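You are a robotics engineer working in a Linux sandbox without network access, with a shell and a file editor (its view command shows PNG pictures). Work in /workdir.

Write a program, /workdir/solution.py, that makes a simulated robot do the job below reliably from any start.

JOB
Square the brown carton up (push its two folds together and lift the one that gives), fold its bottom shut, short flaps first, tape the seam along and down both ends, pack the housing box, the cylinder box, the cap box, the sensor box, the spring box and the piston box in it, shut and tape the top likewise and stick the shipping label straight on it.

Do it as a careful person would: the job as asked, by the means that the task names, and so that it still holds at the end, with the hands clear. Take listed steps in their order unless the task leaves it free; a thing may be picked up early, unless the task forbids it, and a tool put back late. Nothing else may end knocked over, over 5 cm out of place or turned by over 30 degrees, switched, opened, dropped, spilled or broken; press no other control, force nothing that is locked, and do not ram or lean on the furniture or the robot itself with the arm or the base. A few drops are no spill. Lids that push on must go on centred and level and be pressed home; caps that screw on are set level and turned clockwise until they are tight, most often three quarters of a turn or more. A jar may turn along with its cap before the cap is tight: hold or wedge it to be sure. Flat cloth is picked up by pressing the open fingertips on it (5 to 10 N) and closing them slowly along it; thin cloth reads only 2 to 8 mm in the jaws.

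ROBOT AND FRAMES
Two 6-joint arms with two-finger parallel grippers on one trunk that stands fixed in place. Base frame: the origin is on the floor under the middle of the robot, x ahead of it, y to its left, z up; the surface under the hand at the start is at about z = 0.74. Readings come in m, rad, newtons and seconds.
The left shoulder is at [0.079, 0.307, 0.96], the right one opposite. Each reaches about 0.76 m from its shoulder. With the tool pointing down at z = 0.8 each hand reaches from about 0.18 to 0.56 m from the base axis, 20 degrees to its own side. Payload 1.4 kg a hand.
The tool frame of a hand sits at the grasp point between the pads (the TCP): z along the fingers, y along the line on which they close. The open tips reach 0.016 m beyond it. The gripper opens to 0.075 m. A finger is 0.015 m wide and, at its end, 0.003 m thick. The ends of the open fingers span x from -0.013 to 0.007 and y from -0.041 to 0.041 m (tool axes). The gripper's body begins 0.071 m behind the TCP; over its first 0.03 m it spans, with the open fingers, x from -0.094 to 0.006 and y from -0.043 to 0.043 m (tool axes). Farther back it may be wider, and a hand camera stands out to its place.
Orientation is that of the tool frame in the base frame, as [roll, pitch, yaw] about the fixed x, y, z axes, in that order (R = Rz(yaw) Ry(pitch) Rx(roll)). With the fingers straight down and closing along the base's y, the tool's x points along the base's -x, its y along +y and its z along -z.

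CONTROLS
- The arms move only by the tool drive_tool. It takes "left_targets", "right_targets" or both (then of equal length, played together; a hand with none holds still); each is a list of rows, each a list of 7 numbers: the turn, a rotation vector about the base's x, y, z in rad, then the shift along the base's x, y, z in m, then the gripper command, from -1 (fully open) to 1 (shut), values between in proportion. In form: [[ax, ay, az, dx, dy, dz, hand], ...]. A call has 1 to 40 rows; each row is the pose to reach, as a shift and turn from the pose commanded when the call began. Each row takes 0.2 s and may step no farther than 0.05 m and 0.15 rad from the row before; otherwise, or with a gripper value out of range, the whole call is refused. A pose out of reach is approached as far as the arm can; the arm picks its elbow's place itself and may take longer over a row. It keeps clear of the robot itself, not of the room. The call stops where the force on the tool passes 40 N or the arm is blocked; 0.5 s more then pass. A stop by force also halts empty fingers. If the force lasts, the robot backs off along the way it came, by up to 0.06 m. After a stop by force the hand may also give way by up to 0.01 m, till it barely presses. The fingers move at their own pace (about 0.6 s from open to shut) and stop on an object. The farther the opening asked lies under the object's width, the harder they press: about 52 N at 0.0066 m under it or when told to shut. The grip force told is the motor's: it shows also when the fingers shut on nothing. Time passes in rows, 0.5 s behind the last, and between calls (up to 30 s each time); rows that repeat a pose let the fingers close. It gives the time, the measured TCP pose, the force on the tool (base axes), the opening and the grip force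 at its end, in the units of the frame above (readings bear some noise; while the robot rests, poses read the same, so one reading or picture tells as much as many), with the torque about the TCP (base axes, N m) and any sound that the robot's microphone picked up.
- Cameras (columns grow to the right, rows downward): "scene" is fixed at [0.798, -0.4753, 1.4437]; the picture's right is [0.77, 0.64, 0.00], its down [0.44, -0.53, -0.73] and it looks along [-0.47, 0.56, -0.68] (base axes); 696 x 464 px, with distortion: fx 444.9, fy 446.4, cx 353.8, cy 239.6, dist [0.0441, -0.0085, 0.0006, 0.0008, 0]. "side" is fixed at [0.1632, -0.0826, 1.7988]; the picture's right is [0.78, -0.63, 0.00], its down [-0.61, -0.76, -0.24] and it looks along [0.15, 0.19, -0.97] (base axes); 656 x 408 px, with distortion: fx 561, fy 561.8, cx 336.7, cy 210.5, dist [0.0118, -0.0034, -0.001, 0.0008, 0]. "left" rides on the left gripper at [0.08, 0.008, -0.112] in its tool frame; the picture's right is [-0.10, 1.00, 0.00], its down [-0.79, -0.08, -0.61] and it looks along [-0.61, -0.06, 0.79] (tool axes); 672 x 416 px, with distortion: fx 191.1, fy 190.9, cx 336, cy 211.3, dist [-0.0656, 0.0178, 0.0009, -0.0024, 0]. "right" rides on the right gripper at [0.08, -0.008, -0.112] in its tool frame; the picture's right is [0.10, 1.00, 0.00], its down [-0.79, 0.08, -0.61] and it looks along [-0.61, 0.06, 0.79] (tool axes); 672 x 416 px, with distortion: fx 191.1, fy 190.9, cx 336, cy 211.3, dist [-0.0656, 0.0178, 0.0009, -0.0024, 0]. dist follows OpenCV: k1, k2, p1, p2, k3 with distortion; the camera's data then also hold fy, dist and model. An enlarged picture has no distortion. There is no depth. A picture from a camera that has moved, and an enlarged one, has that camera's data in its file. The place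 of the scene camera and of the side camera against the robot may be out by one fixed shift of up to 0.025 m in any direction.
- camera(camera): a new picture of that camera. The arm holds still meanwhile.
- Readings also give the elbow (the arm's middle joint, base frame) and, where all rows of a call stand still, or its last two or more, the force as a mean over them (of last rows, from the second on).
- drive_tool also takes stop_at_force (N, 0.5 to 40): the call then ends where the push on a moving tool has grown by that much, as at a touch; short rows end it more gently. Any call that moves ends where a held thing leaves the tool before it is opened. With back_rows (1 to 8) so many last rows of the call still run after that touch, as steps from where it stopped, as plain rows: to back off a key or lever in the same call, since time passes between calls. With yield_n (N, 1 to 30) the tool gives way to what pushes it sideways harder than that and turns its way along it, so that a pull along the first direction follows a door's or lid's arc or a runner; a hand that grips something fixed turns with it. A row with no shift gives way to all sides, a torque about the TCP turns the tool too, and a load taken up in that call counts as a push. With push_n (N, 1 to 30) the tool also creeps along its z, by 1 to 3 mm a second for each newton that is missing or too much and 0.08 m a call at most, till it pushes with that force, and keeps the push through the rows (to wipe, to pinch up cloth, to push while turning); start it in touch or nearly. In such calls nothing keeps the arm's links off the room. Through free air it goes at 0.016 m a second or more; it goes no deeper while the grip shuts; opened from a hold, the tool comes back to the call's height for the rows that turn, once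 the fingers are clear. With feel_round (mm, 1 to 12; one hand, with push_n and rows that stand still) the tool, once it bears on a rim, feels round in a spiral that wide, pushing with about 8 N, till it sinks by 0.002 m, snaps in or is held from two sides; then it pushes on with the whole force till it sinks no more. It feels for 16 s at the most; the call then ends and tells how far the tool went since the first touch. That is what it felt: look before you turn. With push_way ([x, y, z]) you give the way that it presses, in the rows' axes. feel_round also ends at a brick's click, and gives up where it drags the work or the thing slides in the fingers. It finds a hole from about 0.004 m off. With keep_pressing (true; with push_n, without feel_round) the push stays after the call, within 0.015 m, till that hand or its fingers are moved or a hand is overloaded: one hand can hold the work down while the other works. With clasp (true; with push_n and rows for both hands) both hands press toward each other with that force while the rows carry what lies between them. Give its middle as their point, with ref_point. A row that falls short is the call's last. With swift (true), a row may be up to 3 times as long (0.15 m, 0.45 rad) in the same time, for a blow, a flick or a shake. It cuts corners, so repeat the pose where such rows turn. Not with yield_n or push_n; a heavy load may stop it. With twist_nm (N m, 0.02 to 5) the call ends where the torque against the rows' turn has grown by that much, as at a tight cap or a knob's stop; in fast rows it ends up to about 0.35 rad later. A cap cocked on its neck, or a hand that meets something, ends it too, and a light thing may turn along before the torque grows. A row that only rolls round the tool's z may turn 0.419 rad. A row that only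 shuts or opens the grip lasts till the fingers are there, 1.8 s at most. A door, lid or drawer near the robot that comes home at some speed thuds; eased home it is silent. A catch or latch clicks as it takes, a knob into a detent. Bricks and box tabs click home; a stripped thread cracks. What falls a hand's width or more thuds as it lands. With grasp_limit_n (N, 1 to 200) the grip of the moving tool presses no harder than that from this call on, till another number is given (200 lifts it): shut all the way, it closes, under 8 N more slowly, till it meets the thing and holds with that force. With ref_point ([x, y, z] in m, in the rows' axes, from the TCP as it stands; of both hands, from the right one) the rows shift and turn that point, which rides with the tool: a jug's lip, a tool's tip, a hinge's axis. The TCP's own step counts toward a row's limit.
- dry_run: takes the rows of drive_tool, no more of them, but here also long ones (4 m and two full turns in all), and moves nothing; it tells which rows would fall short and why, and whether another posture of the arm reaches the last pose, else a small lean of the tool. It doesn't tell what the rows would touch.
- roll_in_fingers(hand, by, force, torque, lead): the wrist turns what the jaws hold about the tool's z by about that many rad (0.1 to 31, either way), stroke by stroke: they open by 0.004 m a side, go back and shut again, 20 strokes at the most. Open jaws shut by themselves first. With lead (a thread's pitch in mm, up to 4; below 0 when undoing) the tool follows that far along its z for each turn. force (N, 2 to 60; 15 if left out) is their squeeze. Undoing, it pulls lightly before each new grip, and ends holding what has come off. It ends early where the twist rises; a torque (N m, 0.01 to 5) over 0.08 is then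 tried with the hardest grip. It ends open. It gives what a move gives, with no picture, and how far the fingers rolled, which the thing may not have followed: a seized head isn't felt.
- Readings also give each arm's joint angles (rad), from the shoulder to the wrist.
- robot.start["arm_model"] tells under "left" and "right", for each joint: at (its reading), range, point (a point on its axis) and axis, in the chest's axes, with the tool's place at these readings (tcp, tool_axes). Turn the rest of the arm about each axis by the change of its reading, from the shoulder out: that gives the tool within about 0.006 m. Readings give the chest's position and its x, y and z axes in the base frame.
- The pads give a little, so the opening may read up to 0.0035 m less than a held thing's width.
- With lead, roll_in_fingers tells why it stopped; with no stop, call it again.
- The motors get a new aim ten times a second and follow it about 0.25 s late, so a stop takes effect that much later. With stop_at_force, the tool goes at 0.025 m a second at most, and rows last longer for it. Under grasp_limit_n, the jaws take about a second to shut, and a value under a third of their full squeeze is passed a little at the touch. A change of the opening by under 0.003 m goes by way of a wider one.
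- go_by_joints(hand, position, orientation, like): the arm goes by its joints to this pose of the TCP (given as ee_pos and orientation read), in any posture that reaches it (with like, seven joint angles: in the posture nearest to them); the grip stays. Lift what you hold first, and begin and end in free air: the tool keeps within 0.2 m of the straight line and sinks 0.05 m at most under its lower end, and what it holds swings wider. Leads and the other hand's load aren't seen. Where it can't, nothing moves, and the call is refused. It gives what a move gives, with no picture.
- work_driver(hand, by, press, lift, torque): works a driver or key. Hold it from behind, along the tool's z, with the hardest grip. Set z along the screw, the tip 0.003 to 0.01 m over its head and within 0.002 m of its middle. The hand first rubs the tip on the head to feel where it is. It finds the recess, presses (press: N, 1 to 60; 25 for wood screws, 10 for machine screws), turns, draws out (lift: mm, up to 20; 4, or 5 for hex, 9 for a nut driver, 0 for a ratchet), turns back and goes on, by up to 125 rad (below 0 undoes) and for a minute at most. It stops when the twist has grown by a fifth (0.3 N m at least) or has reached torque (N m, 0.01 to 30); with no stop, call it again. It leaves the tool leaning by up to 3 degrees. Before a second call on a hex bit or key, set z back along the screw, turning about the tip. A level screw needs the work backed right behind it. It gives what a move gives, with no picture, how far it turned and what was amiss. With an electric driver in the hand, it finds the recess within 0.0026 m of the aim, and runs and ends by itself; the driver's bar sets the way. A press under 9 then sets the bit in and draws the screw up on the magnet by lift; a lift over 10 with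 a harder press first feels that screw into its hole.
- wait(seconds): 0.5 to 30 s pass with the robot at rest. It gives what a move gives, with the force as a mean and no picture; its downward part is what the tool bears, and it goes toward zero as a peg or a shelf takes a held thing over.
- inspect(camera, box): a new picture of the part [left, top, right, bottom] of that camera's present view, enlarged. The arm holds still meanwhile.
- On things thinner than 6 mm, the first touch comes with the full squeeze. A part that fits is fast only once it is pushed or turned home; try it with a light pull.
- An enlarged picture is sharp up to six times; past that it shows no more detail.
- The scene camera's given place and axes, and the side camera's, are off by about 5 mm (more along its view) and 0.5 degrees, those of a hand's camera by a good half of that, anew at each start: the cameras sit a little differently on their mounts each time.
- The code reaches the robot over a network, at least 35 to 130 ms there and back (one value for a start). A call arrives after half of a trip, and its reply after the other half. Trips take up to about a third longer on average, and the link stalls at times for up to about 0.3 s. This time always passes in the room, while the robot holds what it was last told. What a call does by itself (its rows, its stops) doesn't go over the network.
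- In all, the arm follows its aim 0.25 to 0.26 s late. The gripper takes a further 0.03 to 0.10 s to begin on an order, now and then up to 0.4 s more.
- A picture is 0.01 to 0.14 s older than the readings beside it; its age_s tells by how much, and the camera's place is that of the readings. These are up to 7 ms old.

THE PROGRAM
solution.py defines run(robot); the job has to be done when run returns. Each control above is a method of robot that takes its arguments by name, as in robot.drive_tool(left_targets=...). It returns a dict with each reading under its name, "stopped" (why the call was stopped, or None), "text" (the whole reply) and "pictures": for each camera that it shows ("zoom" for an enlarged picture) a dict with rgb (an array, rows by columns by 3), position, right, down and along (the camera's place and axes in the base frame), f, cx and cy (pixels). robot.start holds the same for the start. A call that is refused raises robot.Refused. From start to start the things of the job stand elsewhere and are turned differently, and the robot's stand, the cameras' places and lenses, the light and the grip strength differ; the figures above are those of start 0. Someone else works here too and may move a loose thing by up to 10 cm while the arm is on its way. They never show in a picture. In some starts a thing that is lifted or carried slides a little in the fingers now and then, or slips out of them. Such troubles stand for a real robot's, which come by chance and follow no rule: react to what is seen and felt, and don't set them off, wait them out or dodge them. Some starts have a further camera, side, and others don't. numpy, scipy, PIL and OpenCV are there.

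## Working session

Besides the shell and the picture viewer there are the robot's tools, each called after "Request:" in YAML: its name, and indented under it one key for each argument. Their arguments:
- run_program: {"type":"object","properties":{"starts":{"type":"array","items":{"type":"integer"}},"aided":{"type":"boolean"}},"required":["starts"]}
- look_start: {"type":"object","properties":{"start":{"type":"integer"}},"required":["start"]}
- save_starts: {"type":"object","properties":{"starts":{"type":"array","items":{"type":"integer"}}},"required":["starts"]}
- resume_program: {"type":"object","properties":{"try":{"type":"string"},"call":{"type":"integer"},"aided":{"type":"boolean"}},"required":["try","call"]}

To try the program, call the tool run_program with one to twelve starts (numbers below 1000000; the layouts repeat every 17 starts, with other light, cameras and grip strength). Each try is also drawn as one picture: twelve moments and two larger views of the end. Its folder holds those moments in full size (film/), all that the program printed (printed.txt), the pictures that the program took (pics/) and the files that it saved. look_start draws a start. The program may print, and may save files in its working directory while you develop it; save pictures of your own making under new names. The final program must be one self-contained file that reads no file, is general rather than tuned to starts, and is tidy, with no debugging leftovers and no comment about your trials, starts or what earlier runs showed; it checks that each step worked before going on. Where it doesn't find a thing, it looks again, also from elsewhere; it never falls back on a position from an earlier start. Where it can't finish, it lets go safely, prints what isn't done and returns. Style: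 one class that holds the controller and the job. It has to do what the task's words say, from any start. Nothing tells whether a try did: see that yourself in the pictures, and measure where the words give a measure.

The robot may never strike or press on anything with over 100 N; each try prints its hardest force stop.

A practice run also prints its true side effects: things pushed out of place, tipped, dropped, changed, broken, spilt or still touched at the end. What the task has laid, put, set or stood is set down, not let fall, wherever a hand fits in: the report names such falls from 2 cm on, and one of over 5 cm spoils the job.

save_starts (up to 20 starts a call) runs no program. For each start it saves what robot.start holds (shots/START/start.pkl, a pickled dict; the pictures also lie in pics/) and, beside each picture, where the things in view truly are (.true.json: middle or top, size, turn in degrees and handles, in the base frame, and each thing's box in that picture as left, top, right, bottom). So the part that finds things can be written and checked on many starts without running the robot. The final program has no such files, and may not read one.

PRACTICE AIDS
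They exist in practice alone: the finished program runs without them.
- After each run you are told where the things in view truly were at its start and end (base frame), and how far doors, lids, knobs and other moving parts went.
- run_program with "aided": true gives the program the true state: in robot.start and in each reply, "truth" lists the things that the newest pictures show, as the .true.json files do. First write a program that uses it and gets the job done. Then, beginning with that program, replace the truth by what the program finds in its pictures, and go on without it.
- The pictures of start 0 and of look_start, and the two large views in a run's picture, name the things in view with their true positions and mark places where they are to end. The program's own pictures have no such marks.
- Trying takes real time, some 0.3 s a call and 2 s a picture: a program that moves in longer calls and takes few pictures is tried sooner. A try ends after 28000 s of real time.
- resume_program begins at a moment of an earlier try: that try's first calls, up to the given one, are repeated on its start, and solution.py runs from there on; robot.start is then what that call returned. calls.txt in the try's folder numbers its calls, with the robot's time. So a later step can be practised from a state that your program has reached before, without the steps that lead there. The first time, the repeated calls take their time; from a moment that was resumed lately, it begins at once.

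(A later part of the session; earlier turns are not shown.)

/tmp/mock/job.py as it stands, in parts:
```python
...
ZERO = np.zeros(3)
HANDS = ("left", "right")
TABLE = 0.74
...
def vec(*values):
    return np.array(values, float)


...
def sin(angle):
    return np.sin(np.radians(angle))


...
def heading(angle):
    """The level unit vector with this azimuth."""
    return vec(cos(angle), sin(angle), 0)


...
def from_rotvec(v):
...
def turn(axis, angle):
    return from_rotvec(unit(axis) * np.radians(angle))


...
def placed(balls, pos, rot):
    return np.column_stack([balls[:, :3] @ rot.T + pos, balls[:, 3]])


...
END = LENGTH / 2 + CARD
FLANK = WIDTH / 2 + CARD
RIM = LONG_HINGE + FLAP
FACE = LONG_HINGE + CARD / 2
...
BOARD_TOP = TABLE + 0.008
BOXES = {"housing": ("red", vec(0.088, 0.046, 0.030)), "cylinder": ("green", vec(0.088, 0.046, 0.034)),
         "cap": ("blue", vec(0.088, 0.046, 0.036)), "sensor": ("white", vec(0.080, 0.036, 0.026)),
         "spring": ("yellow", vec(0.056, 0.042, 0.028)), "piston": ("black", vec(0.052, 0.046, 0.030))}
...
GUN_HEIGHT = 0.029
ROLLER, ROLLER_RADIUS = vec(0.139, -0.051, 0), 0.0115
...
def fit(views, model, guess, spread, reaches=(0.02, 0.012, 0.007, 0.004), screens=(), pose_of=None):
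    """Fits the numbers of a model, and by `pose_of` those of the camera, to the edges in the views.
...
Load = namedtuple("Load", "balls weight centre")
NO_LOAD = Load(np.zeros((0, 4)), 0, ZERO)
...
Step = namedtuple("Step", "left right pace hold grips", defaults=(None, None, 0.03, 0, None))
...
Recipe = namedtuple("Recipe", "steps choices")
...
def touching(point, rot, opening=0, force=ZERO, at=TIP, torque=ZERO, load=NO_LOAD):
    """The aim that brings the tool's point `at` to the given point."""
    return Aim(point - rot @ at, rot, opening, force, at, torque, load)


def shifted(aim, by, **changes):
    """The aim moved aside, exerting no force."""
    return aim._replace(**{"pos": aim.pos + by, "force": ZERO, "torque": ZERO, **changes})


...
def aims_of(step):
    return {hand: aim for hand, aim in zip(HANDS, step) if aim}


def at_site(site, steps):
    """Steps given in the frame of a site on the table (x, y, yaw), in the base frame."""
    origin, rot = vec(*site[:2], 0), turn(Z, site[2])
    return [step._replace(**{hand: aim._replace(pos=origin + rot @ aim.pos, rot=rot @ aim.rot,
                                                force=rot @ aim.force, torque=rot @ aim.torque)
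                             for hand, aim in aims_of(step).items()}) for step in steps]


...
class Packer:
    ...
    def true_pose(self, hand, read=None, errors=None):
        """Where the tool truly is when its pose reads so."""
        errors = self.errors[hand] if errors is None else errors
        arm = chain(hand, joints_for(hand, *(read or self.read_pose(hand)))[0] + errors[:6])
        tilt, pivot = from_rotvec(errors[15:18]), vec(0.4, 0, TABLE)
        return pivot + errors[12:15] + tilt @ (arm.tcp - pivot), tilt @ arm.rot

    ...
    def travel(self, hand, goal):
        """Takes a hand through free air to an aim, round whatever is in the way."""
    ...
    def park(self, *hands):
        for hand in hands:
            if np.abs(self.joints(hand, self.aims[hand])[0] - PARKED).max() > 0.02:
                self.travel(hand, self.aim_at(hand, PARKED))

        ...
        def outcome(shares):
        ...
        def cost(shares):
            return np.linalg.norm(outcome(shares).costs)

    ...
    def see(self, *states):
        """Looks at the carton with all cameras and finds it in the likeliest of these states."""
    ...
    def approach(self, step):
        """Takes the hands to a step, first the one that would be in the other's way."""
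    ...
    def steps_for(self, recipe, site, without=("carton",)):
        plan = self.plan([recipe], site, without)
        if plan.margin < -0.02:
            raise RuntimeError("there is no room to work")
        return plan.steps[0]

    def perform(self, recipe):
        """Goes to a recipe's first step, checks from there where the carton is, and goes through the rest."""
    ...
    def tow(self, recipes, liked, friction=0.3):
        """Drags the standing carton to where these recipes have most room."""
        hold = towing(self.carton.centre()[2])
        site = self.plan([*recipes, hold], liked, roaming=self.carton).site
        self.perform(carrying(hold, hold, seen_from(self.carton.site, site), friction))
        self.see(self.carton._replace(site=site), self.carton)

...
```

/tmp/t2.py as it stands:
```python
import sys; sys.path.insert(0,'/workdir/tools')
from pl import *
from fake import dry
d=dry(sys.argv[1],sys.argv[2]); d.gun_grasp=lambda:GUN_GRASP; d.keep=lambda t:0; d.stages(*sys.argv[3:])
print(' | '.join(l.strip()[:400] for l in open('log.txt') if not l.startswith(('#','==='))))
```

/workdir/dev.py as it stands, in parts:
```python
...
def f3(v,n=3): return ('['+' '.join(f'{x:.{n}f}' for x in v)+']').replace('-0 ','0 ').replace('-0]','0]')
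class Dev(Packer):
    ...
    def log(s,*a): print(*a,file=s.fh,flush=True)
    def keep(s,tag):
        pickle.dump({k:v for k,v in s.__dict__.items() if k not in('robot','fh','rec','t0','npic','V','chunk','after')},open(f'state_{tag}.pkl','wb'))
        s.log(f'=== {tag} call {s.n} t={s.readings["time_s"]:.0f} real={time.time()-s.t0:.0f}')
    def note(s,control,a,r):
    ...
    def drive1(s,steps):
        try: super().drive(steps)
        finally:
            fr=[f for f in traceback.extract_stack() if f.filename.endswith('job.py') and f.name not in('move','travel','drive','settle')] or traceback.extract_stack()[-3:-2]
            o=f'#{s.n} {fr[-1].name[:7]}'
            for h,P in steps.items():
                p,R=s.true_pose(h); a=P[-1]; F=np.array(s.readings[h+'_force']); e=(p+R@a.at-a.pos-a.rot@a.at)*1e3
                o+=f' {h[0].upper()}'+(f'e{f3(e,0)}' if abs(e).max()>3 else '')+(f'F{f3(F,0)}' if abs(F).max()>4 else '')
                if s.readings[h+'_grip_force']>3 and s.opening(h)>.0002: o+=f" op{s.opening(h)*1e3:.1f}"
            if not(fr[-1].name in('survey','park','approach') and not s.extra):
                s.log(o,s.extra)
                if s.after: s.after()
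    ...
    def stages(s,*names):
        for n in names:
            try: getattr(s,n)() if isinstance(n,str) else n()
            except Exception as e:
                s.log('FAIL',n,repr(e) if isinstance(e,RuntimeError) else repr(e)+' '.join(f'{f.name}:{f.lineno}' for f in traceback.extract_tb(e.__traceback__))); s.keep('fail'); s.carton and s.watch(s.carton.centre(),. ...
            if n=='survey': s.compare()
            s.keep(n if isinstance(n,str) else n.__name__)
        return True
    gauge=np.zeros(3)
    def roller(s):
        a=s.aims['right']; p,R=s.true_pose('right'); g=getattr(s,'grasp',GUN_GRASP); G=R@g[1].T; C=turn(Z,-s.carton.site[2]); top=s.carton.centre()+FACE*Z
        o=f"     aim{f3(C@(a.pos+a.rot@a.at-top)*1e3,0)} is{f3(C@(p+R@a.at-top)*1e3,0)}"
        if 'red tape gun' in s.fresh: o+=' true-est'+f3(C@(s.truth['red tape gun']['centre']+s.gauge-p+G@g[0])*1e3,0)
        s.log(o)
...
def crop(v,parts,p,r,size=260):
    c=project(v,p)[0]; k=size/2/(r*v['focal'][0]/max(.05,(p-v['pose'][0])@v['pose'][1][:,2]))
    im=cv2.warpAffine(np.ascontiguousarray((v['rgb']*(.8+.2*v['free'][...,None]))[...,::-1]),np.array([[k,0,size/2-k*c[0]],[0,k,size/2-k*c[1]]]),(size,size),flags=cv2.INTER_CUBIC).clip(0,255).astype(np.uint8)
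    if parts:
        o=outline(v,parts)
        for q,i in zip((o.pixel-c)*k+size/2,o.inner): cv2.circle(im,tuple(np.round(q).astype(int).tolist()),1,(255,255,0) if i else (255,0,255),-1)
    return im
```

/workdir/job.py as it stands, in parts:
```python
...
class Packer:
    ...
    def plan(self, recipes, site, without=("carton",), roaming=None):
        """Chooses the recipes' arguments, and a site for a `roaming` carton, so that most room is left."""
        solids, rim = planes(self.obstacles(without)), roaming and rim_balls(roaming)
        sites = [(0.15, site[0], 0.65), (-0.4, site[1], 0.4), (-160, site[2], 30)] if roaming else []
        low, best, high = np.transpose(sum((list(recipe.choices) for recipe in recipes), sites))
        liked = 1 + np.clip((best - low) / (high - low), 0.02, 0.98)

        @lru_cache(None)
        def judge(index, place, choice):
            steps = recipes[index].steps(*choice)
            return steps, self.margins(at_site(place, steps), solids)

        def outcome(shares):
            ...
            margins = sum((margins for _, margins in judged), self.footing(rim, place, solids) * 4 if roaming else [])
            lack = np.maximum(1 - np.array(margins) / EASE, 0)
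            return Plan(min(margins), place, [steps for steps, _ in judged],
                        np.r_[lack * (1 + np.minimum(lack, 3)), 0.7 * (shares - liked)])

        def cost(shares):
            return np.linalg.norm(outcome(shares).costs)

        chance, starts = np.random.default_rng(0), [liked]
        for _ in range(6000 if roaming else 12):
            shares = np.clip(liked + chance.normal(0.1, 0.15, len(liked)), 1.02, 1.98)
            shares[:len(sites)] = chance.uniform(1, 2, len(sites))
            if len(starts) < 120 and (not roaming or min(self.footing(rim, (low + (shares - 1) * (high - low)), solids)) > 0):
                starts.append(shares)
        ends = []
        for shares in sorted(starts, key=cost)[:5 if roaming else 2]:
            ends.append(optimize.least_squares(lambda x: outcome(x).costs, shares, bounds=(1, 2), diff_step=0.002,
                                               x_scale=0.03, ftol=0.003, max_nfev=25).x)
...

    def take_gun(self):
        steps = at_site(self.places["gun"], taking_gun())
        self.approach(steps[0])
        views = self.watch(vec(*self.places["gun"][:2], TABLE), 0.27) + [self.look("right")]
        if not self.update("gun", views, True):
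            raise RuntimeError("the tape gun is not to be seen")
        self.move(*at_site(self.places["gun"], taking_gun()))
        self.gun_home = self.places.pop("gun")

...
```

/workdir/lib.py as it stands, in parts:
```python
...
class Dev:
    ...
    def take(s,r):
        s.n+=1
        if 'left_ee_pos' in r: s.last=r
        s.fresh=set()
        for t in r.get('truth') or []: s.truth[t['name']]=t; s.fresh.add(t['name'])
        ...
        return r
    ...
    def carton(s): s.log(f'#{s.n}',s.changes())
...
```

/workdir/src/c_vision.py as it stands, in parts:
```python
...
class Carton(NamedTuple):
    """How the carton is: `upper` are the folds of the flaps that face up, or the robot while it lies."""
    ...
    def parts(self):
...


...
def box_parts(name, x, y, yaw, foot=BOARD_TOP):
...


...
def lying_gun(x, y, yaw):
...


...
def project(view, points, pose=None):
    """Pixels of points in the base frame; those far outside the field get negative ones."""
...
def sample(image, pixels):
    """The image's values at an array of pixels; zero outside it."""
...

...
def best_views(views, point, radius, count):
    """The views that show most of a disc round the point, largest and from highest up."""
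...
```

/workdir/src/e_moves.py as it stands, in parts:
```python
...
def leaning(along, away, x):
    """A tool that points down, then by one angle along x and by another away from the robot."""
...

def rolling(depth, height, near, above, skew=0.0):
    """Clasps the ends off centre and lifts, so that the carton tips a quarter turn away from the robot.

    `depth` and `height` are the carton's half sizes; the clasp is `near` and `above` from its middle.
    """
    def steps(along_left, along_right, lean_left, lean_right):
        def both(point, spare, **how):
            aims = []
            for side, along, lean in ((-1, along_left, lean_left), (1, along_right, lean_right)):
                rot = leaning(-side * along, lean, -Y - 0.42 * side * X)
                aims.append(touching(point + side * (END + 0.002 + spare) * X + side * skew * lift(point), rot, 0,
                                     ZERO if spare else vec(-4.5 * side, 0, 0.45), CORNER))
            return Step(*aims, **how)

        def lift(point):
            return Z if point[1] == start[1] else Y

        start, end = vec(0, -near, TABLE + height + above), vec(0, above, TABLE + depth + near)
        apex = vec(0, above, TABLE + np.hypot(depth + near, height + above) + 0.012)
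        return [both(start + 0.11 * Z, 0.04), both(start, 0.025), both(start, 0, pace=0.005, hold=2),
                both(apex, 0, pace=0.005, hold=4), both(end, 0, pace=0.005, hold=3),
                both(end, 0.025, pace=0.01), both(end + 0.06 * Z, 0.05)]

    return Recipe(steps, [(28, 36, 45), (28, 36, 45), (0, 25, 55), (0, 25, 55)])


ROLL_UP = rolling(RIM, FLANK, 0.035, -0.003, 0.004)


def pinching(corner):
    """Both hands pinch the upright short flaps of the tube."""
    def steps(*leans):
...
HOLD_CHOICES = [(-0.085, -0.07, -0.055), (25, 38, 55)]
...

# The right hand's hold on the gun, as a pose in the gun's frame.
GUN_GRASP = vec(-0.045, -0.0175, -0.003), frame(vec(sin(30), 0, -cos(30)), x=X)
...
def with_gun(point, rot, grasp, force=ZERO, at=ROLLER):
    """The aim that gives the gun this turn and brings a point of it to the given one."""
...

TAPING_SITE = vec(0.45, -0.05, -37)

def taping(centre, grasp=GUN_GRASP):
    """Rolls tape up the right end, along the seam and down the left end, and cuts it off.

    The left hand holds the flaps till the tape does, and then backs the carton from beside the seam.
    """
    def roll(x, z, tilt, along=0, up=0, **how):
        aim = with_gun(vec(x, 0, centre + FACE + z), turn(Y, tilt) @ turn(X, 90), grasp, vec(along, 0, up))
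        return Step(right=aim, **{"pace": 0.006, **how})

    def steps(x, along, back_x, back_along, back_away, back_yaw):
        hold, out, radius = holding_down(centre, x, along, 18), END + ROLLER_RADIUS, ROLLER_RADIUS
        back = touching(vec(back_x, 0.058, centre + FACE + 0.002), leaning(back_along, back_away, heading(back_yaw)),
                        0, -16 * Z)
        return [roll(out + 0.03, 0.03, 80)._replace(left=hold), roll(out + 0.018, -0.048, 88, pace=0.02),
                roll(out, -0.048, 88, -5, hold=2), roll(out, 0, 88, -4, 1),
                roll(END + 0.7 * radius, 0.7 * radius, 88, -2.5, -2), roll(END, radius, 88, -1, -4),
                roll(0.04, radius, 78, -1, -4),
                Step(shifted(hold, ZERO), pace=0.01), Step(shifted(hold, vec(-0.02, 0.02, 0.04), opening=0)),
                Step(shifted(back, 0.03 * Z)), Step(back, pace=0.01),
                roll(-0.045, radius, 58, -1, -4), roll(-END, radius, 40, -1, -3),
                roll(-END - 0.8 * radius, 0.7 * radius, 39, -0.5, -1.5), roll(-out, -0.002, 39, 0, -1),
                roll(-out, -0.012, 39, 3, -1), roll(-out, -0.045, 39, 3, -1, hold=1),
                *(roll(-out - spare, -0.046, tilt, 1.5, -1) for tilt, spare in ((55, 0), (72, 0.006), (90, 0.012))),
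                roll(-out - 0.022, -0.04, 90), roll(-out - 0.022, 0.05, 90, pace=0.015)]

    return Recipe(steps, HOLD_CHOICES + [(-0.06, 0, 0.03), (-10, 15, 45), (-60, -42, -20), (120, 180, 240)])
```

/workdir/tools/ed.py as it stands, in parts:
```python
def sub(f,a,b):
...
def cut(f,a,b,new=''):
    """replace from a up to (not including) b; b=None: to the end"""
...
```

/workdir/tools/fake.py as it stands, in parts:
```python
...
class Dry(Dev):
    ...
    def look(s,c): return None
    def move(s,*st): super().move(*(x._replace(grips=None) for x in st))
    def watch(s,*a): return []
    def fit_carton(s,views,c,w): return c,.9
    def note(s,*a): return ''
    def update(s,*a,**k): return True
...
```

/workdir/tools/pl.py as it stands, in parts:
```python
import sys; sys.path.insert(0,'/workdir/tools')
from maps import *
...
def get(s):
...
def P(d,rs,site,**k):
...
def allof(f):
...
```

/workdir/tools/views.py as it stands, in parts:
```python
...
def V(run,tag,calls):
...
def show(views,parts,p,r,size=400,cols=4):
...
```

View /workdir/v/a.png

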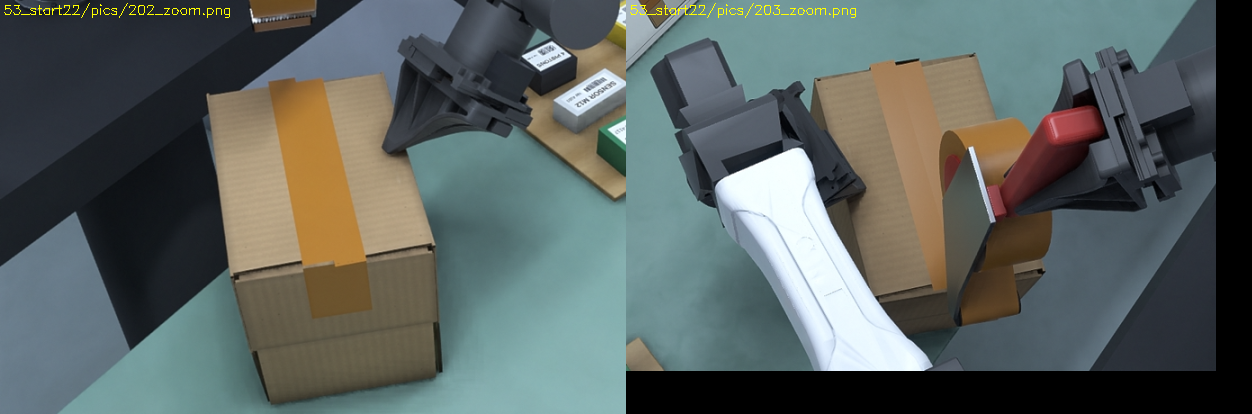

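```bash
cd /workdir
python - <<'E'
import sys; sys.path.insert(0,'tools')
from ed import *
cut('e_moves',"# The right hand's hold on the gun","TAPING_SITE",'''# A grasp is the pose of the tool in the frame of what it holds.
GUN_GRASP = vec(-0.045, -0.0175, -0.003), leaning(30, 0, X)
GUN_LOAD = Load(np.array([*((x, -0.0175, 0, 0.016) for x in (-0.135, -0.11, -0.085)), (0.12, -0.038, 0, 0.028),
                          *((*vec(0.035, 0.0095, 0) + 0.028 * heading(a), 0.028) for a in range(0, 360, 60))]),
                4.3, 0.01 * X)


def holding(load, grasp, point, rot, at=ZERO, force=ZERO):
    """The aim that gives a held thing this turn and brings its point `at` to the given point."""
    pos, back = -grasp[1].T @ grasp[0], grasp[1].T
    return touching(point, rot @ grasp[1], 0, force, pos + back @ at,
                    load=Load(placed(load.balls, pos, back), load.weight, pos + back @ load.centre))


def taking(hand, held, width, opening):
    """Steps that take up a thing of this width; `held` is the aim that holds it where it lies."""
    empty = held._replace(load=NO_LOAD, opening=opening)
    return [Step(**{hand: aim}, **how) for aim, how in (
        (shifted(empty, 0.07 * Z), {}), (empty, {"pace": 0.012, "hold": 1}),
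        (empty._replace(opening=0), {"hold": 4, "grips": width}), (shifted(held, 0.006 * Z), {"pace": 0.005}),
        (shifted(held, 0.07 * Z), {"pace": 0.015, "grips": width}))]


def taking_gun(grasp=GUN_GRASP):
    return taking("right", holding(GUN_LOAD, grasp, (TABLE + GUN_HEIGHT) * Z, np.eye(3)), 0.022, 0.06)


''')
sub('e_moves',"aim = with_gun(vec(x, 0, centre + FACE + z), turn(Y, tilt) @ turn(X, 90), grasp, vec(along, 0, up))",
"""aim = holding(GUN_LOAD, grasp, vec(x, -0.003, centre + FACE + z), turn(Y, tilt) @ turn(X, 90), ROLLER,
                      vec(along, 0, up))""")
sub('e_moves',"""roll(out, 0, 88, -4, 1),
                roll(END + 0.7 * radius, 0.7 * radius, 88, -2.5, -2), roll(END, radius, 88, -1, -4),
""","""roll(out, -0.005, 88, -3.5, 1.5),
                roll(out - 0.002, 0.013, 88, -1, 1.5), roll(END + 0.003, 0.016, 88),
                roll(END - 0.005, radius, 88, -0.5, -4),
""")
cut('e_moves',"                roll(-out, -0.012, 39","\n\n    return Recipe(steps, HOLD_CHOICES + [(-0.06",
"""                roll(-out, -0.012, 39, 3, -1), roll(-out, -0.048, 39, 3, -1, hold=1), roll(-out, -0.048, 62, 3, -1),
                roll(-out - 0.025, -0.04, 62), roll(-out - 0.025, 0.05, 62, pace=0.015),
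                Step(shifted(back, 0.04 * Z), pace=0.015)]""")
sub('e_moves',"def rolling(depth, height, near, above, skew=0.0):","def rolling(depth, height, near, above, skew=0.0, middle=0.0):")
sub('e_moves',"return Step(*aims, **how)\n\n        def lift","return at_site((0, middle, 0), [Step(*aims, **how)])[0]\n\n        def lift")
sub('e_moves',"ROLL_UP = rolling(RIM, FLANK, 0.035, -0.003, 0.004)\n","""ROLL_UP = rolling(RIM, FLANK, 0.035, -0.003, 0.004)
OFF_MIDDLE = (RIM - FACE) / 2
ROLL_DOWN = rolling(FLANK, RIM - OFF_MIDDLE, 0.055, 0.05)
ROLL_OVER = rolling(RIM - OFF_MIDDLE, FLANK, 0.009, 0.006, middle=-OFF_MIDDLE)
""")
open('src/e_moves.py','a').write('''

# Where each box goes in the carton: its middle, what it stands on, the grasp's place along it and the tool's lean.
Slot = namedtuple("Slot", "x y above grasp along")
SLOTS = {"housing": Slot(0.055, 0.03, 0, -0.037, 8), "cylinder": Slot(0.055, -0.03, 0, -0.037, 8),
         "cap": Slot(-0.036, -0.03, 0, 0.035, 0), "sensor": Slot(-0.032, 0.03, 0, 0.031, 0),
         "spring": Slot(0.004, -0.03, 0.036, 0.005, 4), "piston": Slot(0.004, 0.03, 0.03, 0.005, 4)}
CARTON_FLOOR = TABLE + 0.008
PACKING_SITE = vec(0.41, 0.0, -40)


def box_load(name):
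    length, width, height = BOXES[name][1]
    return Load(np.array([(x * (length / 2 - 0.012), y * (width / 2 - 0.012), 0.014, 0.014)
                          for x in (-1, 0, 1) for y in (-1, 1)]), 0.8, height / 2 * Z)


def box_grasp(name, lean=0):
    aim = touching(vec(SLOTS[name].grasp, 0, BOXES[name][1][2] - 0.014), leaning(SLOTS[name].along, lean, -X))
    return aim.pos, aim.rot


def taking_box(name, foot):
    """Takes up a box, in the frame of its place."""
    def steps(lean):
        width = BOXES[name][1][1]
        return taking("left", holding(box_load(name), box_grasp(name, lean), foot * Z, np.eye(3)), width, width + 0.02)

    return Recipe(steps, [(-25, 0, 25)])


def stowing(name, grasp=None):
    """Lowers a box into the carton between the upright flaps, and sets it down in its slot."""
    slot, opening = SLOTS[name], BOXES[name][1][1] + 0.006

    def steps(tilt):
        def at(x, y, z, along=0, force=0):
            rot, point = turn(X, 8 * y / 0.03) @ turn(Y, -along), vec(x, y, z)
            return holding(box_load(name), grasp or box_grasp(name), point, rot, slot.grasp * X, -force * Z)

        x, foot, back = slot.x + slot.grasp, CARTON_FLOOR + slot.above + 0.003, 0.014 * (slot.x < 0)
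        way = [at(x, 0, TABLE + FACE + RIM + 0.018 + (0.044 + slot.grasp) * sin(tilt), tilt),
               at(x, 0.3 * slot.y, CARTON_FLOOR + 0.09, 0.3 * tilt), at(x - back, slot.y, CARTON_FLOOR + 0.05),
               at(x - back, slot.y, foot + 0.022), at(x, slot.y, foot + 0.018)]
        down = at(x, slot.y, foot, force=1.5)
        return [*(Step(aim, pace=0.012) for aim in way), Step(down, pace=0.006, hold=1),
                Step(shifted(down, 0.001 * Z, opening=opening, load=NO_LOAD), hold=3),
                *(Step(aim._replace(opening=opening, load=NO_LOAD), pace=0.015) for aim in way[::-1])]

    return Recipe(steps, [(0, 15, 35)])
''')
cut('h_carton','    def take_gun',None,'''    def take(self, name, recipe):
        """Takes up a thing by a recipe in the frame of its place, after a look from just above it."""
        for _ in range(4):
            place = self.places[name]
            turns = (0, 180) if name in BOXES else (0,)
            plan = min((self.plan([recipe], place + (0, 0, by), [name, "board"]) for by in turns),
                       key=lambda plan: np.linalg.norm(plan.costs))
            self.places[name], steps = plan.site, plan.steps[0]
            self.approach(at_site(plan.site, steps)[0])
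            views = self.watch(vec(*place[:2], TABLE), 0.27) + [self.look(hand) for hand in aims_of(steps[0])]
            if not self.update(name, views, True):
                raise RuntimeError(f"the {name} is not to be seen")
            if np.abs((self.places[name] - plan.site) / (0.012, 0.012, 10)).max() < 1:
                self.update(name, views[-1:])
                self.move(*at_site(self.places[name], steps))
                return self.places.pop(name)
        raise RuntimeError(f"the {name} does not lie still")

    def true_grasp(self, hand, views, parts, grasp):
        """How a hand truly holds a thing with these parts."""
        pos, rot = self.true_pose(hand)

        def changed(x):
            return grasp[0] + x[:3], from_rotvec(x[3:]) @ grasp[1]

        def model(x):
            axes = rot @ changed(x)[1].T
            return [part._replace(pos=pos - axes @ changed(x)[0], rot=axes) for part in parts]

        x, _, share = fit(views, model, np.zeros(6), (0.008, 0.001, 0.004, 0.015, 0.06, 0.015))
        self.log("   grasp", f3(x[:3] * 1e3, 1), f3(np.degrees(x[3:]), 1), round(share, 2))
        return changed(x if share > 0.4 else np.zeros(6))

    def take_gun(self):
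        self.gun_home = self.take("gun", Recipe(taking_gun, []))

    def tape(self):
        centre, site = self.carton.centre()[2], self.carton.site
        self.travel("right", at_site(site, self.steps_for(taping(centre), site))[0].right)
        views = self.watch(self.aims["right"].pos, 0.25) + [self.look("right")]
        self.grasp = self.true_grasp("right", views, lying_gun(0, 0, 0), GUN_GRASP)
        first, *steps = at_site(site, self.steps_for(taping(centre, self.grasp), site))
        self.move(first._replace(left=None), *steps)

    def put_gun_back(self):
        above, beside, down, low, high = at_site(self.gun_home, taking_gun(self.grasp))
        self.park("left")
        self.approach(high)
        self.move(low._replace(pace=0.012), down._replace(pace=0.004, hold=1, grips=None), beside._replace(hold=3), above)
        self.places["gun"] = self.gun_home

    def turn_over(self):
        self.see(self.carton)
        self.perform(ROLL_DOWN)
        aside = OFF_MIDDLE * heading(self.carton.site[2] + 90)
        self.see(Carton(self.carton.site + aside, 90, lower=90), self.carton)
        self.perform(ROLL_OVER)
        self.see(self.carton._replace(site=self.carton.site - aside, lying=False), self.carton)

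    def to_packing(self):
        self.tow([stowing(name) for name in BOXES], PACKING_SITE)

    def pack(self, name):
        self.take(name, taking_box(name, BOARD_TOP))
        self.approach(at_site(self.carton.site, self.steps_for(stowing(name), self.carton.site))[0])
        grasp = self.true_grasp("left", [self.look("left")], box_parts(name, 0, 0, 0), box_grasp(name))
        self.perform(stowing(name, grasp))
''')
sub('f_core',"        low, best, high = np.transpose(sum((list(recipe.choices) for recipe in recipes), sites))","        low, best, high = np.reshape(sum((list(recipe.choices) for recipe in recipes), sites), (-1, 3)).T")
sub('f_core',"        chance, starts = np.random.default_rng(0), [liked]\n","        if len(liked) == 0 or cost(liked) == 0:\n            return outcome(liked)\n        chance, starts = np.random.default_rng(0), [liked]\n")
sub('tools/fake.py',"    def note(s,*a)","    def true_grasp(s,h,v,p,g): return g\n    def keep(s,t): pass\n    def note(s,*a)")
sub('dev.py',"try: getattr(s,n)() if isinstance(n,str) else n()","try: getattr(s,n.split('-')[0])(*n.split('-')[1:]) if isinstance(n,str) else n()")
E
python tools/lint.py x; python /tmp/t2.py 052_start22 shut_bottom take_gun tape put_gun_back turn_over to_packing pack-housing pack-cylinder pack-cap pack-sensor pack-spring
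cat > solution.py <<'E'
import sys; sys.path.insert(0,'/workdir')
from dev import *
def run(robot):
    d=Dev(robot,'/workdir/runs/052_start22/state_shut_bottom.pkl')
    if not d.stages('take_gun'): return
    d.chunk=14; d.after=d.roller
    if not d.stages('tape'): return
    d.chunk=20; d.after=None
    d.stages('put_gun_back','turn_over','to_packing')
E
```

```text
undefined: {'f3'} {'lower', 'lying', 'upper', 'site', 'log', 'corner'} 1647 lines
unused: ['shut_bottom', 'take_gun', 'square_up', 'tuck_bottom', '__init__', 'Packer', 'stand_up', 'turn_over', 'put_gun_back', 'to_packing', 'pack']
long: [218, 1260, 1283, 1322, 1445, 1628]
plan rolling m-5  1s | plan rolling m6  1s | plan stowing stowing stowing stowing stowing stowing towing. m12 [410 0 -40] 7s | plan taking_ m-7  0s | plan taking_ m1  0s | plan taking_ m6  0s | plan taking_ m-24  0s | plan taking_ m-24  0s
```

Request:
resume_program:
  try: "052_start22"
  call: 129
  aided: true

```text
start 22: the program ran to its end; ended at 657 s after 87 calls; force stops 0; side effects: none; picture: runs/054_start22/film.png
truly, at the start (base frame, m): housing box middle [0.559, 0.381, 0.763], turned -103.0 degrees; brown carton inside top [0.429, 0.017, 0.818], turned -93.0 degrees; cylinder box middle [0.526, 0.255, 0.765], turned -108.0 degrees; cap box middle [0.482, 0.401, 0.766], turned -106.0 degrees; sensor box middle [0.449, 0.275, 0.761], turned -102.0 degrees; spring box middle [0.411, 0.42, 0.762], turned -101.0 degrees; piston box middle [0.378, 0.294, 0.763], turned -107.0 degrees; shipping label middle [0.593, -0.413, 0.815], turned -107.0 degrees; brown carton back bottom flap middle [0.376, -0.13, 0.751], turned to 0.0 degrees (shut 90.0, open 0.0); brown carton front bottom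 flap middle [0.385, 0.019, 0.742], turned to 0.0 degrees (shut 90.0, open 0.0); brown carton left bottom flap middle [0.391, 0.054, 0.748], turned to 0.0 degrees (shut 90.0, open 0.0); brown carton back wall middle [0.459, -0.135, 0.751], turned to 178.0 degrees (shut 90.0, open 0.0); brown carton left wall middle [0.47, 0.049, 0.748], turned to 2.0 degrees (shut 90.0, open 0.0); order board middle [0.46, 0.337, 0.744], turned -105.0 degrees; brown carton back top flap middle [0.543, -0.14, 0.751], turned to 0.0 degrees (shut 90.0, open 0.0); brown carton front top flap middle [0.552, 0.009, 0.742], turned to 0.0 degrees (shut 90.0, open 0.0)
truly, at the end (base frame, m): brown carton middle [0.452, 0.058, 0.787], turned -40.0 degrees; housing box middle [0.559, 0.381, 0.763], turned -103.0 degrees; brown carton inside top [0.402, -0.001, 0.748], turned -40.0 degrees; cylinder box middle [0.526, 0.255, 0.765], turned -108.0 degrees; cap box middle [0.482, 0.401, 0.766], turned -106.0 degrees; sensor box middle [0.449, 0.275, 0.761], turned -102.0 degrees; spring box middle [0.411, 0.42, 0.762], turned -101.0 degrees; piston box middle [0.378, 0.294, 0.763], turned -107.0 degrees; shipping label middle [0.593, -0.413, 0.815], turned -107.0 degrees; brown carton back top flap middle [0.358, -0.063, 0.871], turned to 0.7 degrees (shut 90.0, open 0.0); brown carton left top flap middle [0.319, 0.068, 0.867], turned to 1.1 degrees (shut 90.0, open 0.0); brown carton front top flap middle [0.452, 0.058, 0.871], turned to -0.5 degrees (shut 90.0, open 0.0); brown carton right top flap middle [0.49, -0.074, 0.867], turned to 0.8 degrees (shut 90.0, open 0.0); brown carton back wall middle [0.358, -0.064, 0.787], turned to 92.5 degrees (shut 90.0, open 0.0); brown carton left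 wall middle [0.319, 0.069, 0.787], turned to 87.5 degrees (shut 90.0, open 0.0); brown carton right wall middle [0.49, -0.075, 0.787], turned to 87.5 degrees (shut 90.0, open 0.0)
truly, parts that move: brown carton back bottom flap turns from 90 (shut) to 0 (open) degrees: 0 at the start, 0 to 90.5 on the way, 90.3 at the end; brown carton front bottom flap turns from 90 (shut) to 0 (open) degrees: 0 at the start, 0 to 90.6 on the way, 90.1 at the end; brown carton left bottom flap turns from 90 (shut) to 0 (open) degrees: 0 at the start, 0 to 100.8 on the way, 92.5 at the end; brown carton back wall turns from 90 (shut) to 0 (open) degrees: 178 at the start, 92.5 to 178 on the way, 92.5 at the end; brown carton left wall turns from 90 (shut) to 0 (open) degrees: 2 at the start, 2 to 87.5 on the way, 87.5 at the end; brown carton back top flap turns from 90 (shut) to 0 (open) degrees: 0 at the start, 0 to 0.7 on the way, 0.7 at the end; brown carton front top flap turns from 90 (shut) to 0 (open) degrees: 0 at the start, -0.5 to 1 on the way, -0.5 at the end; brown carton left top flap turns from 90 (shut) to 0 (open) degrees: 1.1 at the start, 1 to 1.1 on the way, 1.1 at the end
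```

```bash
cd /workdir && sed 's/ op22.0 L.*\]F\[[-0-9 ]*\]//' runs/054_start22/log.txt | cut -c1-170
cat > /tmp/t1.py <<'E'
import sys; sys.path.insert(0,'/workdir/tools')
from pl import *
def one(s):
    d=get(s); d.carton=None; o=''
    for n in BOXES:
        o+=' | '+max((P(d,[taking_box(n,BOARD_TOP)],d.places[n]+(0,0,b),without=(n,'board'))[1] for b in(0,180)),key=lambda t:int(t.split()[0])); d.places.pop(n)
    return re.sub(r' c\d+\.\d| \(.*?\)| \d+s','',o)
allof(one)
E
python /tmp/t1.py
```

```text
#135 take R op21.7 gun[435 -467 769 -80 1]
#136 take RF[0 -1 -5] op21.7 gun[436 -468 836 -80 1]
=== take_gun call 136 t=417 real=16
#137 tape RF[-4 1 -10] op21.7 gun[529 -207 1081 -47 89]
     aim[155 -3 30] is[156 -3 32] true-est[0 4 -5]
   grasp [-3.6 0.7 3.9] [-0.9 0.4 0.6] 0.62
   plan taping. m4  1s
#141 tape Re[-10 6 -1]F[6 -3 -2] op21.7 Le[-4 12 -10]F[0 1 18] gun[519 -206 997 -78 89]
     aim[131 -3 -48] is[120 -5 -49] true-est[4 0 -1]
#142 tape Re[-6 4 0]F[1 -3 -6] op21.7 Le[-4 12 -10]F[0 2 18] gun[517 -204 1034 -68 89] !! heard: rip
     aim[125 -3 -14] is[118 -4 -13] true-est[4 -1 0]
#143 tape Re[0 -4 -4] op21.7 Le[-4 12 -10]F[-1 2 18] gun[512 -200 1058 -73 88]
     aim[112 -3 14] is[115 -6 10] true-est[3 0 0]
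#144 tape Re[24 -37 -4]F[1 -4 -3] op21.7 Le[-3 12 -10]F[1 2 17] gun[482 -182 1064 -53 88]
     aim[67 -3 11] is[109 -15 7] true-est[4 1 2]
#145 tape Re[-4 7 2] op21.7 Le[2 14 -7]F[0 4 8] gun[435 -126 1069 -40 90] !! heard: snap, rip
     aim[40 -3 11] is[32 0 13] true-est[2 1 2]
#146 tape Re[-4 8 2] op21.7 L carton[341 -141 861 -41 90] lbf=99
     aim[40 -3 11] is[32 1 13] true-est[2 2 2]
#147 tape Re[-5 8 2] op21.7 Le[-1 9 -7]F[5 -1 16] 
     aim[40 -3 11] is[31 0 13] true-est[1 2 2]
#148 tape Re[-2 8 3] op21.7 Le[-2 9 -5]F[-1 1 16] gun[383 -79 1070 -40 90] !! heard: rip, rip, rip
     aim[-4 -3 9] is[-10 1 12] true-est[1 2 3]
#149 tape Re[-2 6 -1] op21.7 Le[-2 9 -5]F[0 1 15] gun[334 -36 1067 -42 90] lbf=97 !! heard: rip, rip
     aim[-45 -3 11] is[-50 0 10] true-est[0 2 4]
#150 tape Re[-3 11 0]F[0 5 2] op21.7 Le[-2 9 -5]F[0 0 16] gun[277 17 1057 -41 90] !! heard: rip
     aim[-90 -3 10] is[-99 4 10] true-est[0 3 2]
#151 tape Re[0 3 -3] op21.7 Le[-2 9 -5]F[0 1 15] gun[238 48 1022 -42 89]
     aim[-125 -3 -12] is[-127 -1 -15] true-est[-4 3 1]
#152 tape Re[-2 3 -3] op21.7 Le[-2 9 -5]F[-1 2 15] gun[250 36 991 -42 89]
     aim[-123 -3 -51] is[-127 -2 -54] true-est[-4 2 1]
#153 tape Re[0 -4 -3]F[0 -2 -4] op21.7 Le[-2 9 -5]F[0 1 16] gun[271 15 1010 -44 89] !! heard: snap
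     aim[-139 -3 -44] is[-137 -6 -46] true-est[-1 3 2]
#154 tape RF[0 -1 -4] op21.7 Le[-1 9 -20]F[-5 2 3] gun[263 26 1107 -42 90]
     aim[-150 -3 50] is[-151 -1 51] true-est[-2 3 2]
#155 tape RF[0 -1 -6] op21.7 Le[2 3 -4]F[8 -3 1] 
     aim[-150 -3 50] is[-151 -1 51] true-est[-2 3 2]
=== tape call 155 t=473 real=79
#157 approac R op21.7 gun[481 -441 874 -79 11]
#158 approac R op21.7 gun[434 -462 837 -79 2]
#159 put_gun RF[0 1 -4] gun[433 -463 769 -80 0]
#160 put_gun R 
=== put_gun_back call 160 t=497 real=98
   fit4 0.81 [398 -85 -41] c88 [82 84 81 86] err[0 0 0 0]
   plan rolling m-6  1s
   fit4 0.79 [398 -85 -41] c88 [79 87 81 85] err[0 -1 0 0]
#175 perform Le[3 -6 7]F[-7 5 1] RF[6 -5 -2] carton[353 -137 864 -39 90]
#176 perform Le[3 -3 5] R carton[399 -81 927 -39 123]
#177 perform L R carton[413 -64 903 -38 176] lbf=94 rbf=95
#178 perform L RF[-10 2 0] carton[412 -61 895 -39 180]
   fit4 0.87 [418 -63 -39] c91 [0 1 4 5] err[-1 1 0 0]
   plan rolling m-1  1s
   fit4 0.88 [418 -64 -38] c92 [1 1 4 2] err[-2 0 0 0]
#193 perform Le[3 -5 8] RF[8 -4 -2] 
#194 perform L Re[-4 2 -1] carton[435 -28 822 -36 101] lbf=93 rbf=93
#195 perform L RF[-6 2 -2] carton[430 -33 787 -37 90]
   fit4 0.91 [390 -96 -37] c92 [1 1 0 0] err[0 0 0 0]
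   fit4 0.47 [411 -72 -37] c91 [2 -3 7 12] err[20 25 31 0]
=== turn_over call 202 t=614 real=192
   plan stowing stowing stowing stowing stowing stowing towing. m12 [410 0 -40] 9s
   fit3 0.89 [389 -96 -37] c92 [0 2 2 0] err[-1 2 0 0]
#208 perform L op2.2 
#209 perform L carton[452 58 787 -40 90]
#210 perform L 
   fit4 0.84 [408 -1 -40] c93 [0 0 1 0] err[-1 2 0 0]
=== to_packing call 216 t=657 real=233
0  | 14 0.1lc 0 | 24 0.1lc 0 | 13 0.0lc 0 | 13 0.1lc 0 | 34 0.3lc 0 | 30 0.1lj 0
1  | 15 0.1lc 0 | 18 0.1lc 0 | -17 0.0lj 25 | 12 0.1lc 4 | 10 0.0lj 25 | 27 0.0lc 0
3  | 14 0.1lc 0 | 23 0.1lc 0 | 15 0.1lc 0 | 14 0.1lc 0 | 34 0.3lc 0 | 34 0.3lc 0
4  | 14 0.1lc 0 | 24 0.1lc 0 | 15 0.1lc 0 | 14 0.1lc 0 | 34 0.3lc 0 | 34 0.3lc 0
5  | 13 0.1lc 0 | 17 0.1lc 0 | 11 0.0lc 2 | 14 0.1lc 0 | 29 0.0lc 0 | 34 0.3lc 0
6  | 14 0.1lc 0 | 23 0.1lc 0 | 11 0.1lc -4 | 14 0.1lc 0 | 10 0.0lc 25 | 34 0.3lc 0
7  | 14 0.1lc 0 | 22 0.0lj 0 | 17 0.1lc 0 | 14 0.1lc 0 | 34 0.3lc 0 | 34 0.3lc 0
8  | 14 0.1lc 0 | 18 0.1lc 0 | 13 0.0lj 0 | 12 0.1lc 5 | 34 0.3lc 0 | 34 0.3lc 0
9  | 14 0.1lc 0 | 23 0.1lc 0 | 17 0.1lc 0 | 14 0.1lc 0 | 34 0.3lc 0 | 34 0.3lc 0
10  | 14 0.1lc 0 | 16 0.1lc 0 | -10 0.1lj -25 | 14 0.1lc 0 | 12 0.0lc 0 | 19 0.0lc 0
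12  | 3 0.1lc 11 | 24 0.1lc 0 | 12 0.1lc -2 | 11 0.1lc 5 | 34 0.3lc 0 | 34 0.3lc 0
13  | 14 0.1lc 0 | 24 0.1lc 0 | 16 0.1lc 0 | 14 0.1lc 0 | 34 0.3lc 0 | 34 0.3lc 0
14  | 14 0.1lc 0 | 25 0.1lc 0 | 15 0.1lc 0 | 15 0.1lc 0 | 20 0.0lj 0 | 20 0.0lj 0
15  | 14 0.1lc 0 | 24 0.1lc 0 | 14 0.1lc 0 | 14 0.1lc 0 | 16 0.0lj 0 | 31 0.0lj 0
16  | 6 0.1lc 7 | 11 0.0lc 19 | 14 0.1lc 0 | -3 0.1lc -21 | 34 0.3lc 0 | 11 0.0lc 5
```

```bash
cd /workdir && python - <<'E'
import sys; sys.path.insert(0,'/workdir/tools')
from views import *
d,vs=V('054_start22','put_gun_back',range(161,169)); show(vs[:4],None,d.carton.centre()+.02*Z,.16,400)
E
```

```text
(no output)
```

View /workdir/v/a.png

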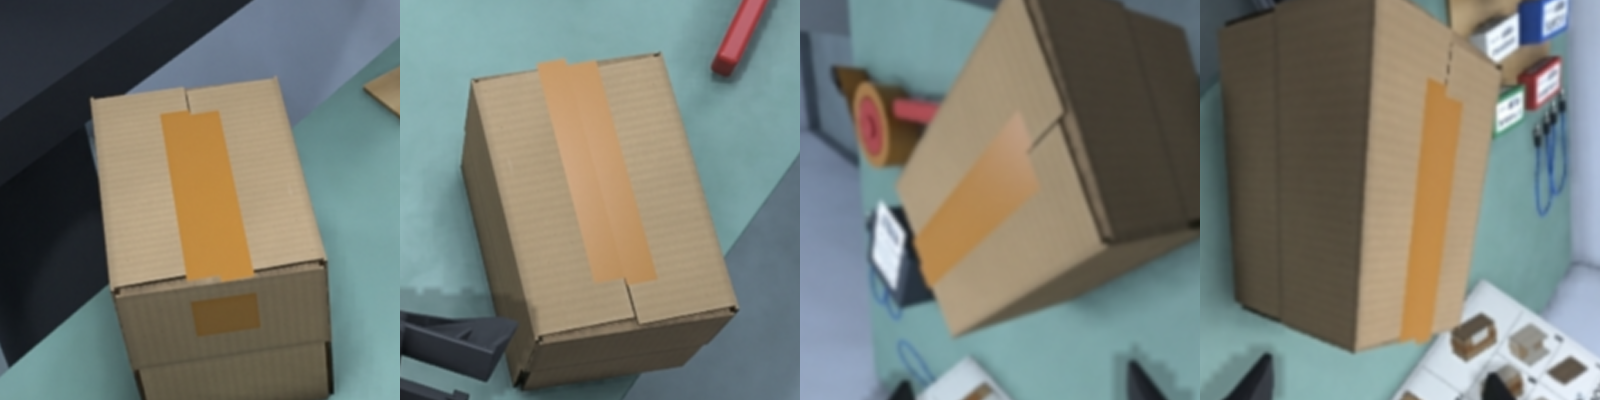

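```bash
cd /workdir && python - <<'E'
import sys; sys.path.insert(0,'/workdir/tools')
from views import *
d,vs=V('052_start22','fail',range(131,135)); g=vec(.4401,-.4656,-80)
ims=[cv2.resize(cv2.imread('/workdir/runs/036_start10/pics/223_zoom.png'),(600,420))]
d2,v2=V('050_start22','survey',range(1,42))
for v in [vs[0],best_views(v2,vec(*g[:2],.79)+turn(Z,g[2])@ROLLER,.04,1)[0]]:
    xs,ys=np.meshgrid(np.linspace(.06,.18,420),np.linspace(.04,-.08,420))
    P=np.dstack([xs,ys,0*xs+.025])@turn(Z,g[2]).T+vec(*g[:2],TABLE+GUN_HEIGHT)
    im=np.ascontiguousarray((255*(sample(v['rgb'],project(v,P))/255)**.6)[...,::-1].astype(np.uint8))
    for k in range(0,420,35):
        for j in range(0,420,35): cv2.circle(im,(k,j),1,(0,255,255),-1)
    cv2.circle(im,(int((.139-.06)*3500),int(.091*3500)),40,(255,0,255),1); ims.append(im)
cv2.imwrite('/workdir/v/a.png',np.hstack(ims))
E
```

```text
(no output)
```

View /workdir/v/a.png

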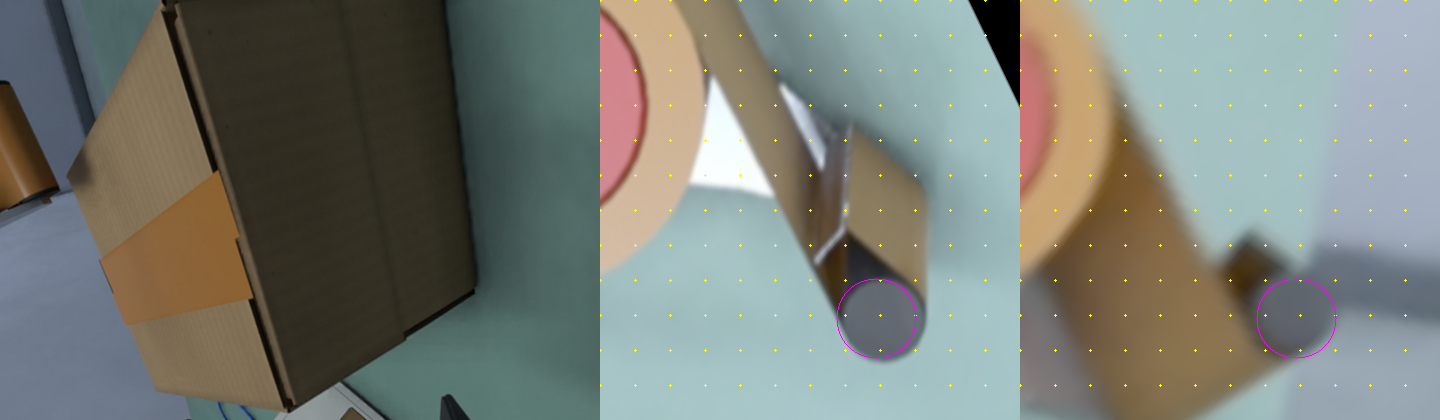

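```bash
cd /workdir && cat >> dev.py <<'E'
def roll(d,x,z,tilt,along=0,up=0,y=-.003,**how):
    a=holding(GUN_LOAD,d.grasp,vec(x,y,d.carton.centre()[2]+FACE+z),turn(Y,tilt)@turn(X,90),ROLLER,vec(along,0,up))
    d.move(*at_site(d.carton.site,[Step(right=a,**{'pace':.006,**how})]))
def shot(d,p,r,cams=('scene','side'),size=300):
    p=d.carton.centre()+turn(Z,d.carton.site[2])@vec(*p)
    vs=[v for v in d.watch(p,r) if v['camera'] in cams]+[d.look(h) for h in HANDS if h in cams]
    d.V=getattr(d,'V',[])+[np.vstack([(255*(crop(v,None,p,r,size)/255)**.75).astype(np.uint8) for v in vs])]; cv2.imwrite('/workdir/v/a.png',np.hstack(d.V))
E
sed -i "s/            if not(fr\[-1\].name in('survey','park','approach') and not s.extra):/            if s.after==s.roller: s.roller(' '.join(re.findall('heard: (.*)',s.extra)))\n            elif not(fr[-1].name in('survey','park','approach') and not s.extra):/; s/def roller(s):/def roller(s,x=''):/; s/o=f\"     aim{/o=f\"#{s.n} {x} tilt{np.degrees(np.arctan2(-G[2,0],(C@G)[0,0])):.0f} ax{f3(np.degrees(C@G[:,2])[::2],0)} aim{/" dev.py
cat > solution.py <<'E'
import sys; sys.path.insert(0,'/workdir')
from dev import *
def run(robot):
    d=Dev(robot,'/workdir/runs/054_start22/state_take_gun.pkl'); d.after=d.roller
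    c,site=d.carton.centre()[2],d.carton.site
    d.grasp=GUN_GRASP[0]+vec(-.0036,.0007,.0039),GUN_GRASP[1]
    S=at_site(site,d.steps_for(taping(c,d.grasp),site)); d.travel('right',S[0].right); d.move(*S[1:3]); o=END+.012
    roll(d,o,-.02,88,-4,1); roll(d,o,-.002,88,-4,2); shot(d,(.11,0,.04),.07)
    roll(d,o-.003,.007,88,-3,2); roll(d,o-.009,.012,88,-2.5,1); roll(d,.105,.013,88,-2,-.5); shot(d,(.11,0,.04),.07)
    roll(d,.095,.012,86,-.5,-4); roll(d,.04,.012,78,-.5,-4)
    d.move(*[s for s in S[1:-1] if not s.right])
    roll(d,-.045,.012,58,-.5,-4); roll(d,-.105,.012,35,-.5,-4); shot(d,(-.1,0,.04),.07)
    roll(d,-.116,.008,30,1.5,-3); roll(d,-.124,-.002,30,3.5,-1.5); roll(d,-o,-.02,30,4,-1); roll(d,-o,-.045,30,4,-1);  roll(d,-o,-.07,30,4,-1); shot(d,(-.11,0,.02),.07)
    roll(d,-o,-.07,42,4,-1); roll(d,-o,-.07,55,4,-1); roll(d,-o-.02,-.06,62); roll(d,-o-.03,.06,62,pace=.015); roll(d,.05,.1,62,pace=.03); shot(d,(-.11,0,.02),.07)
E
```

```text
(no output)
```

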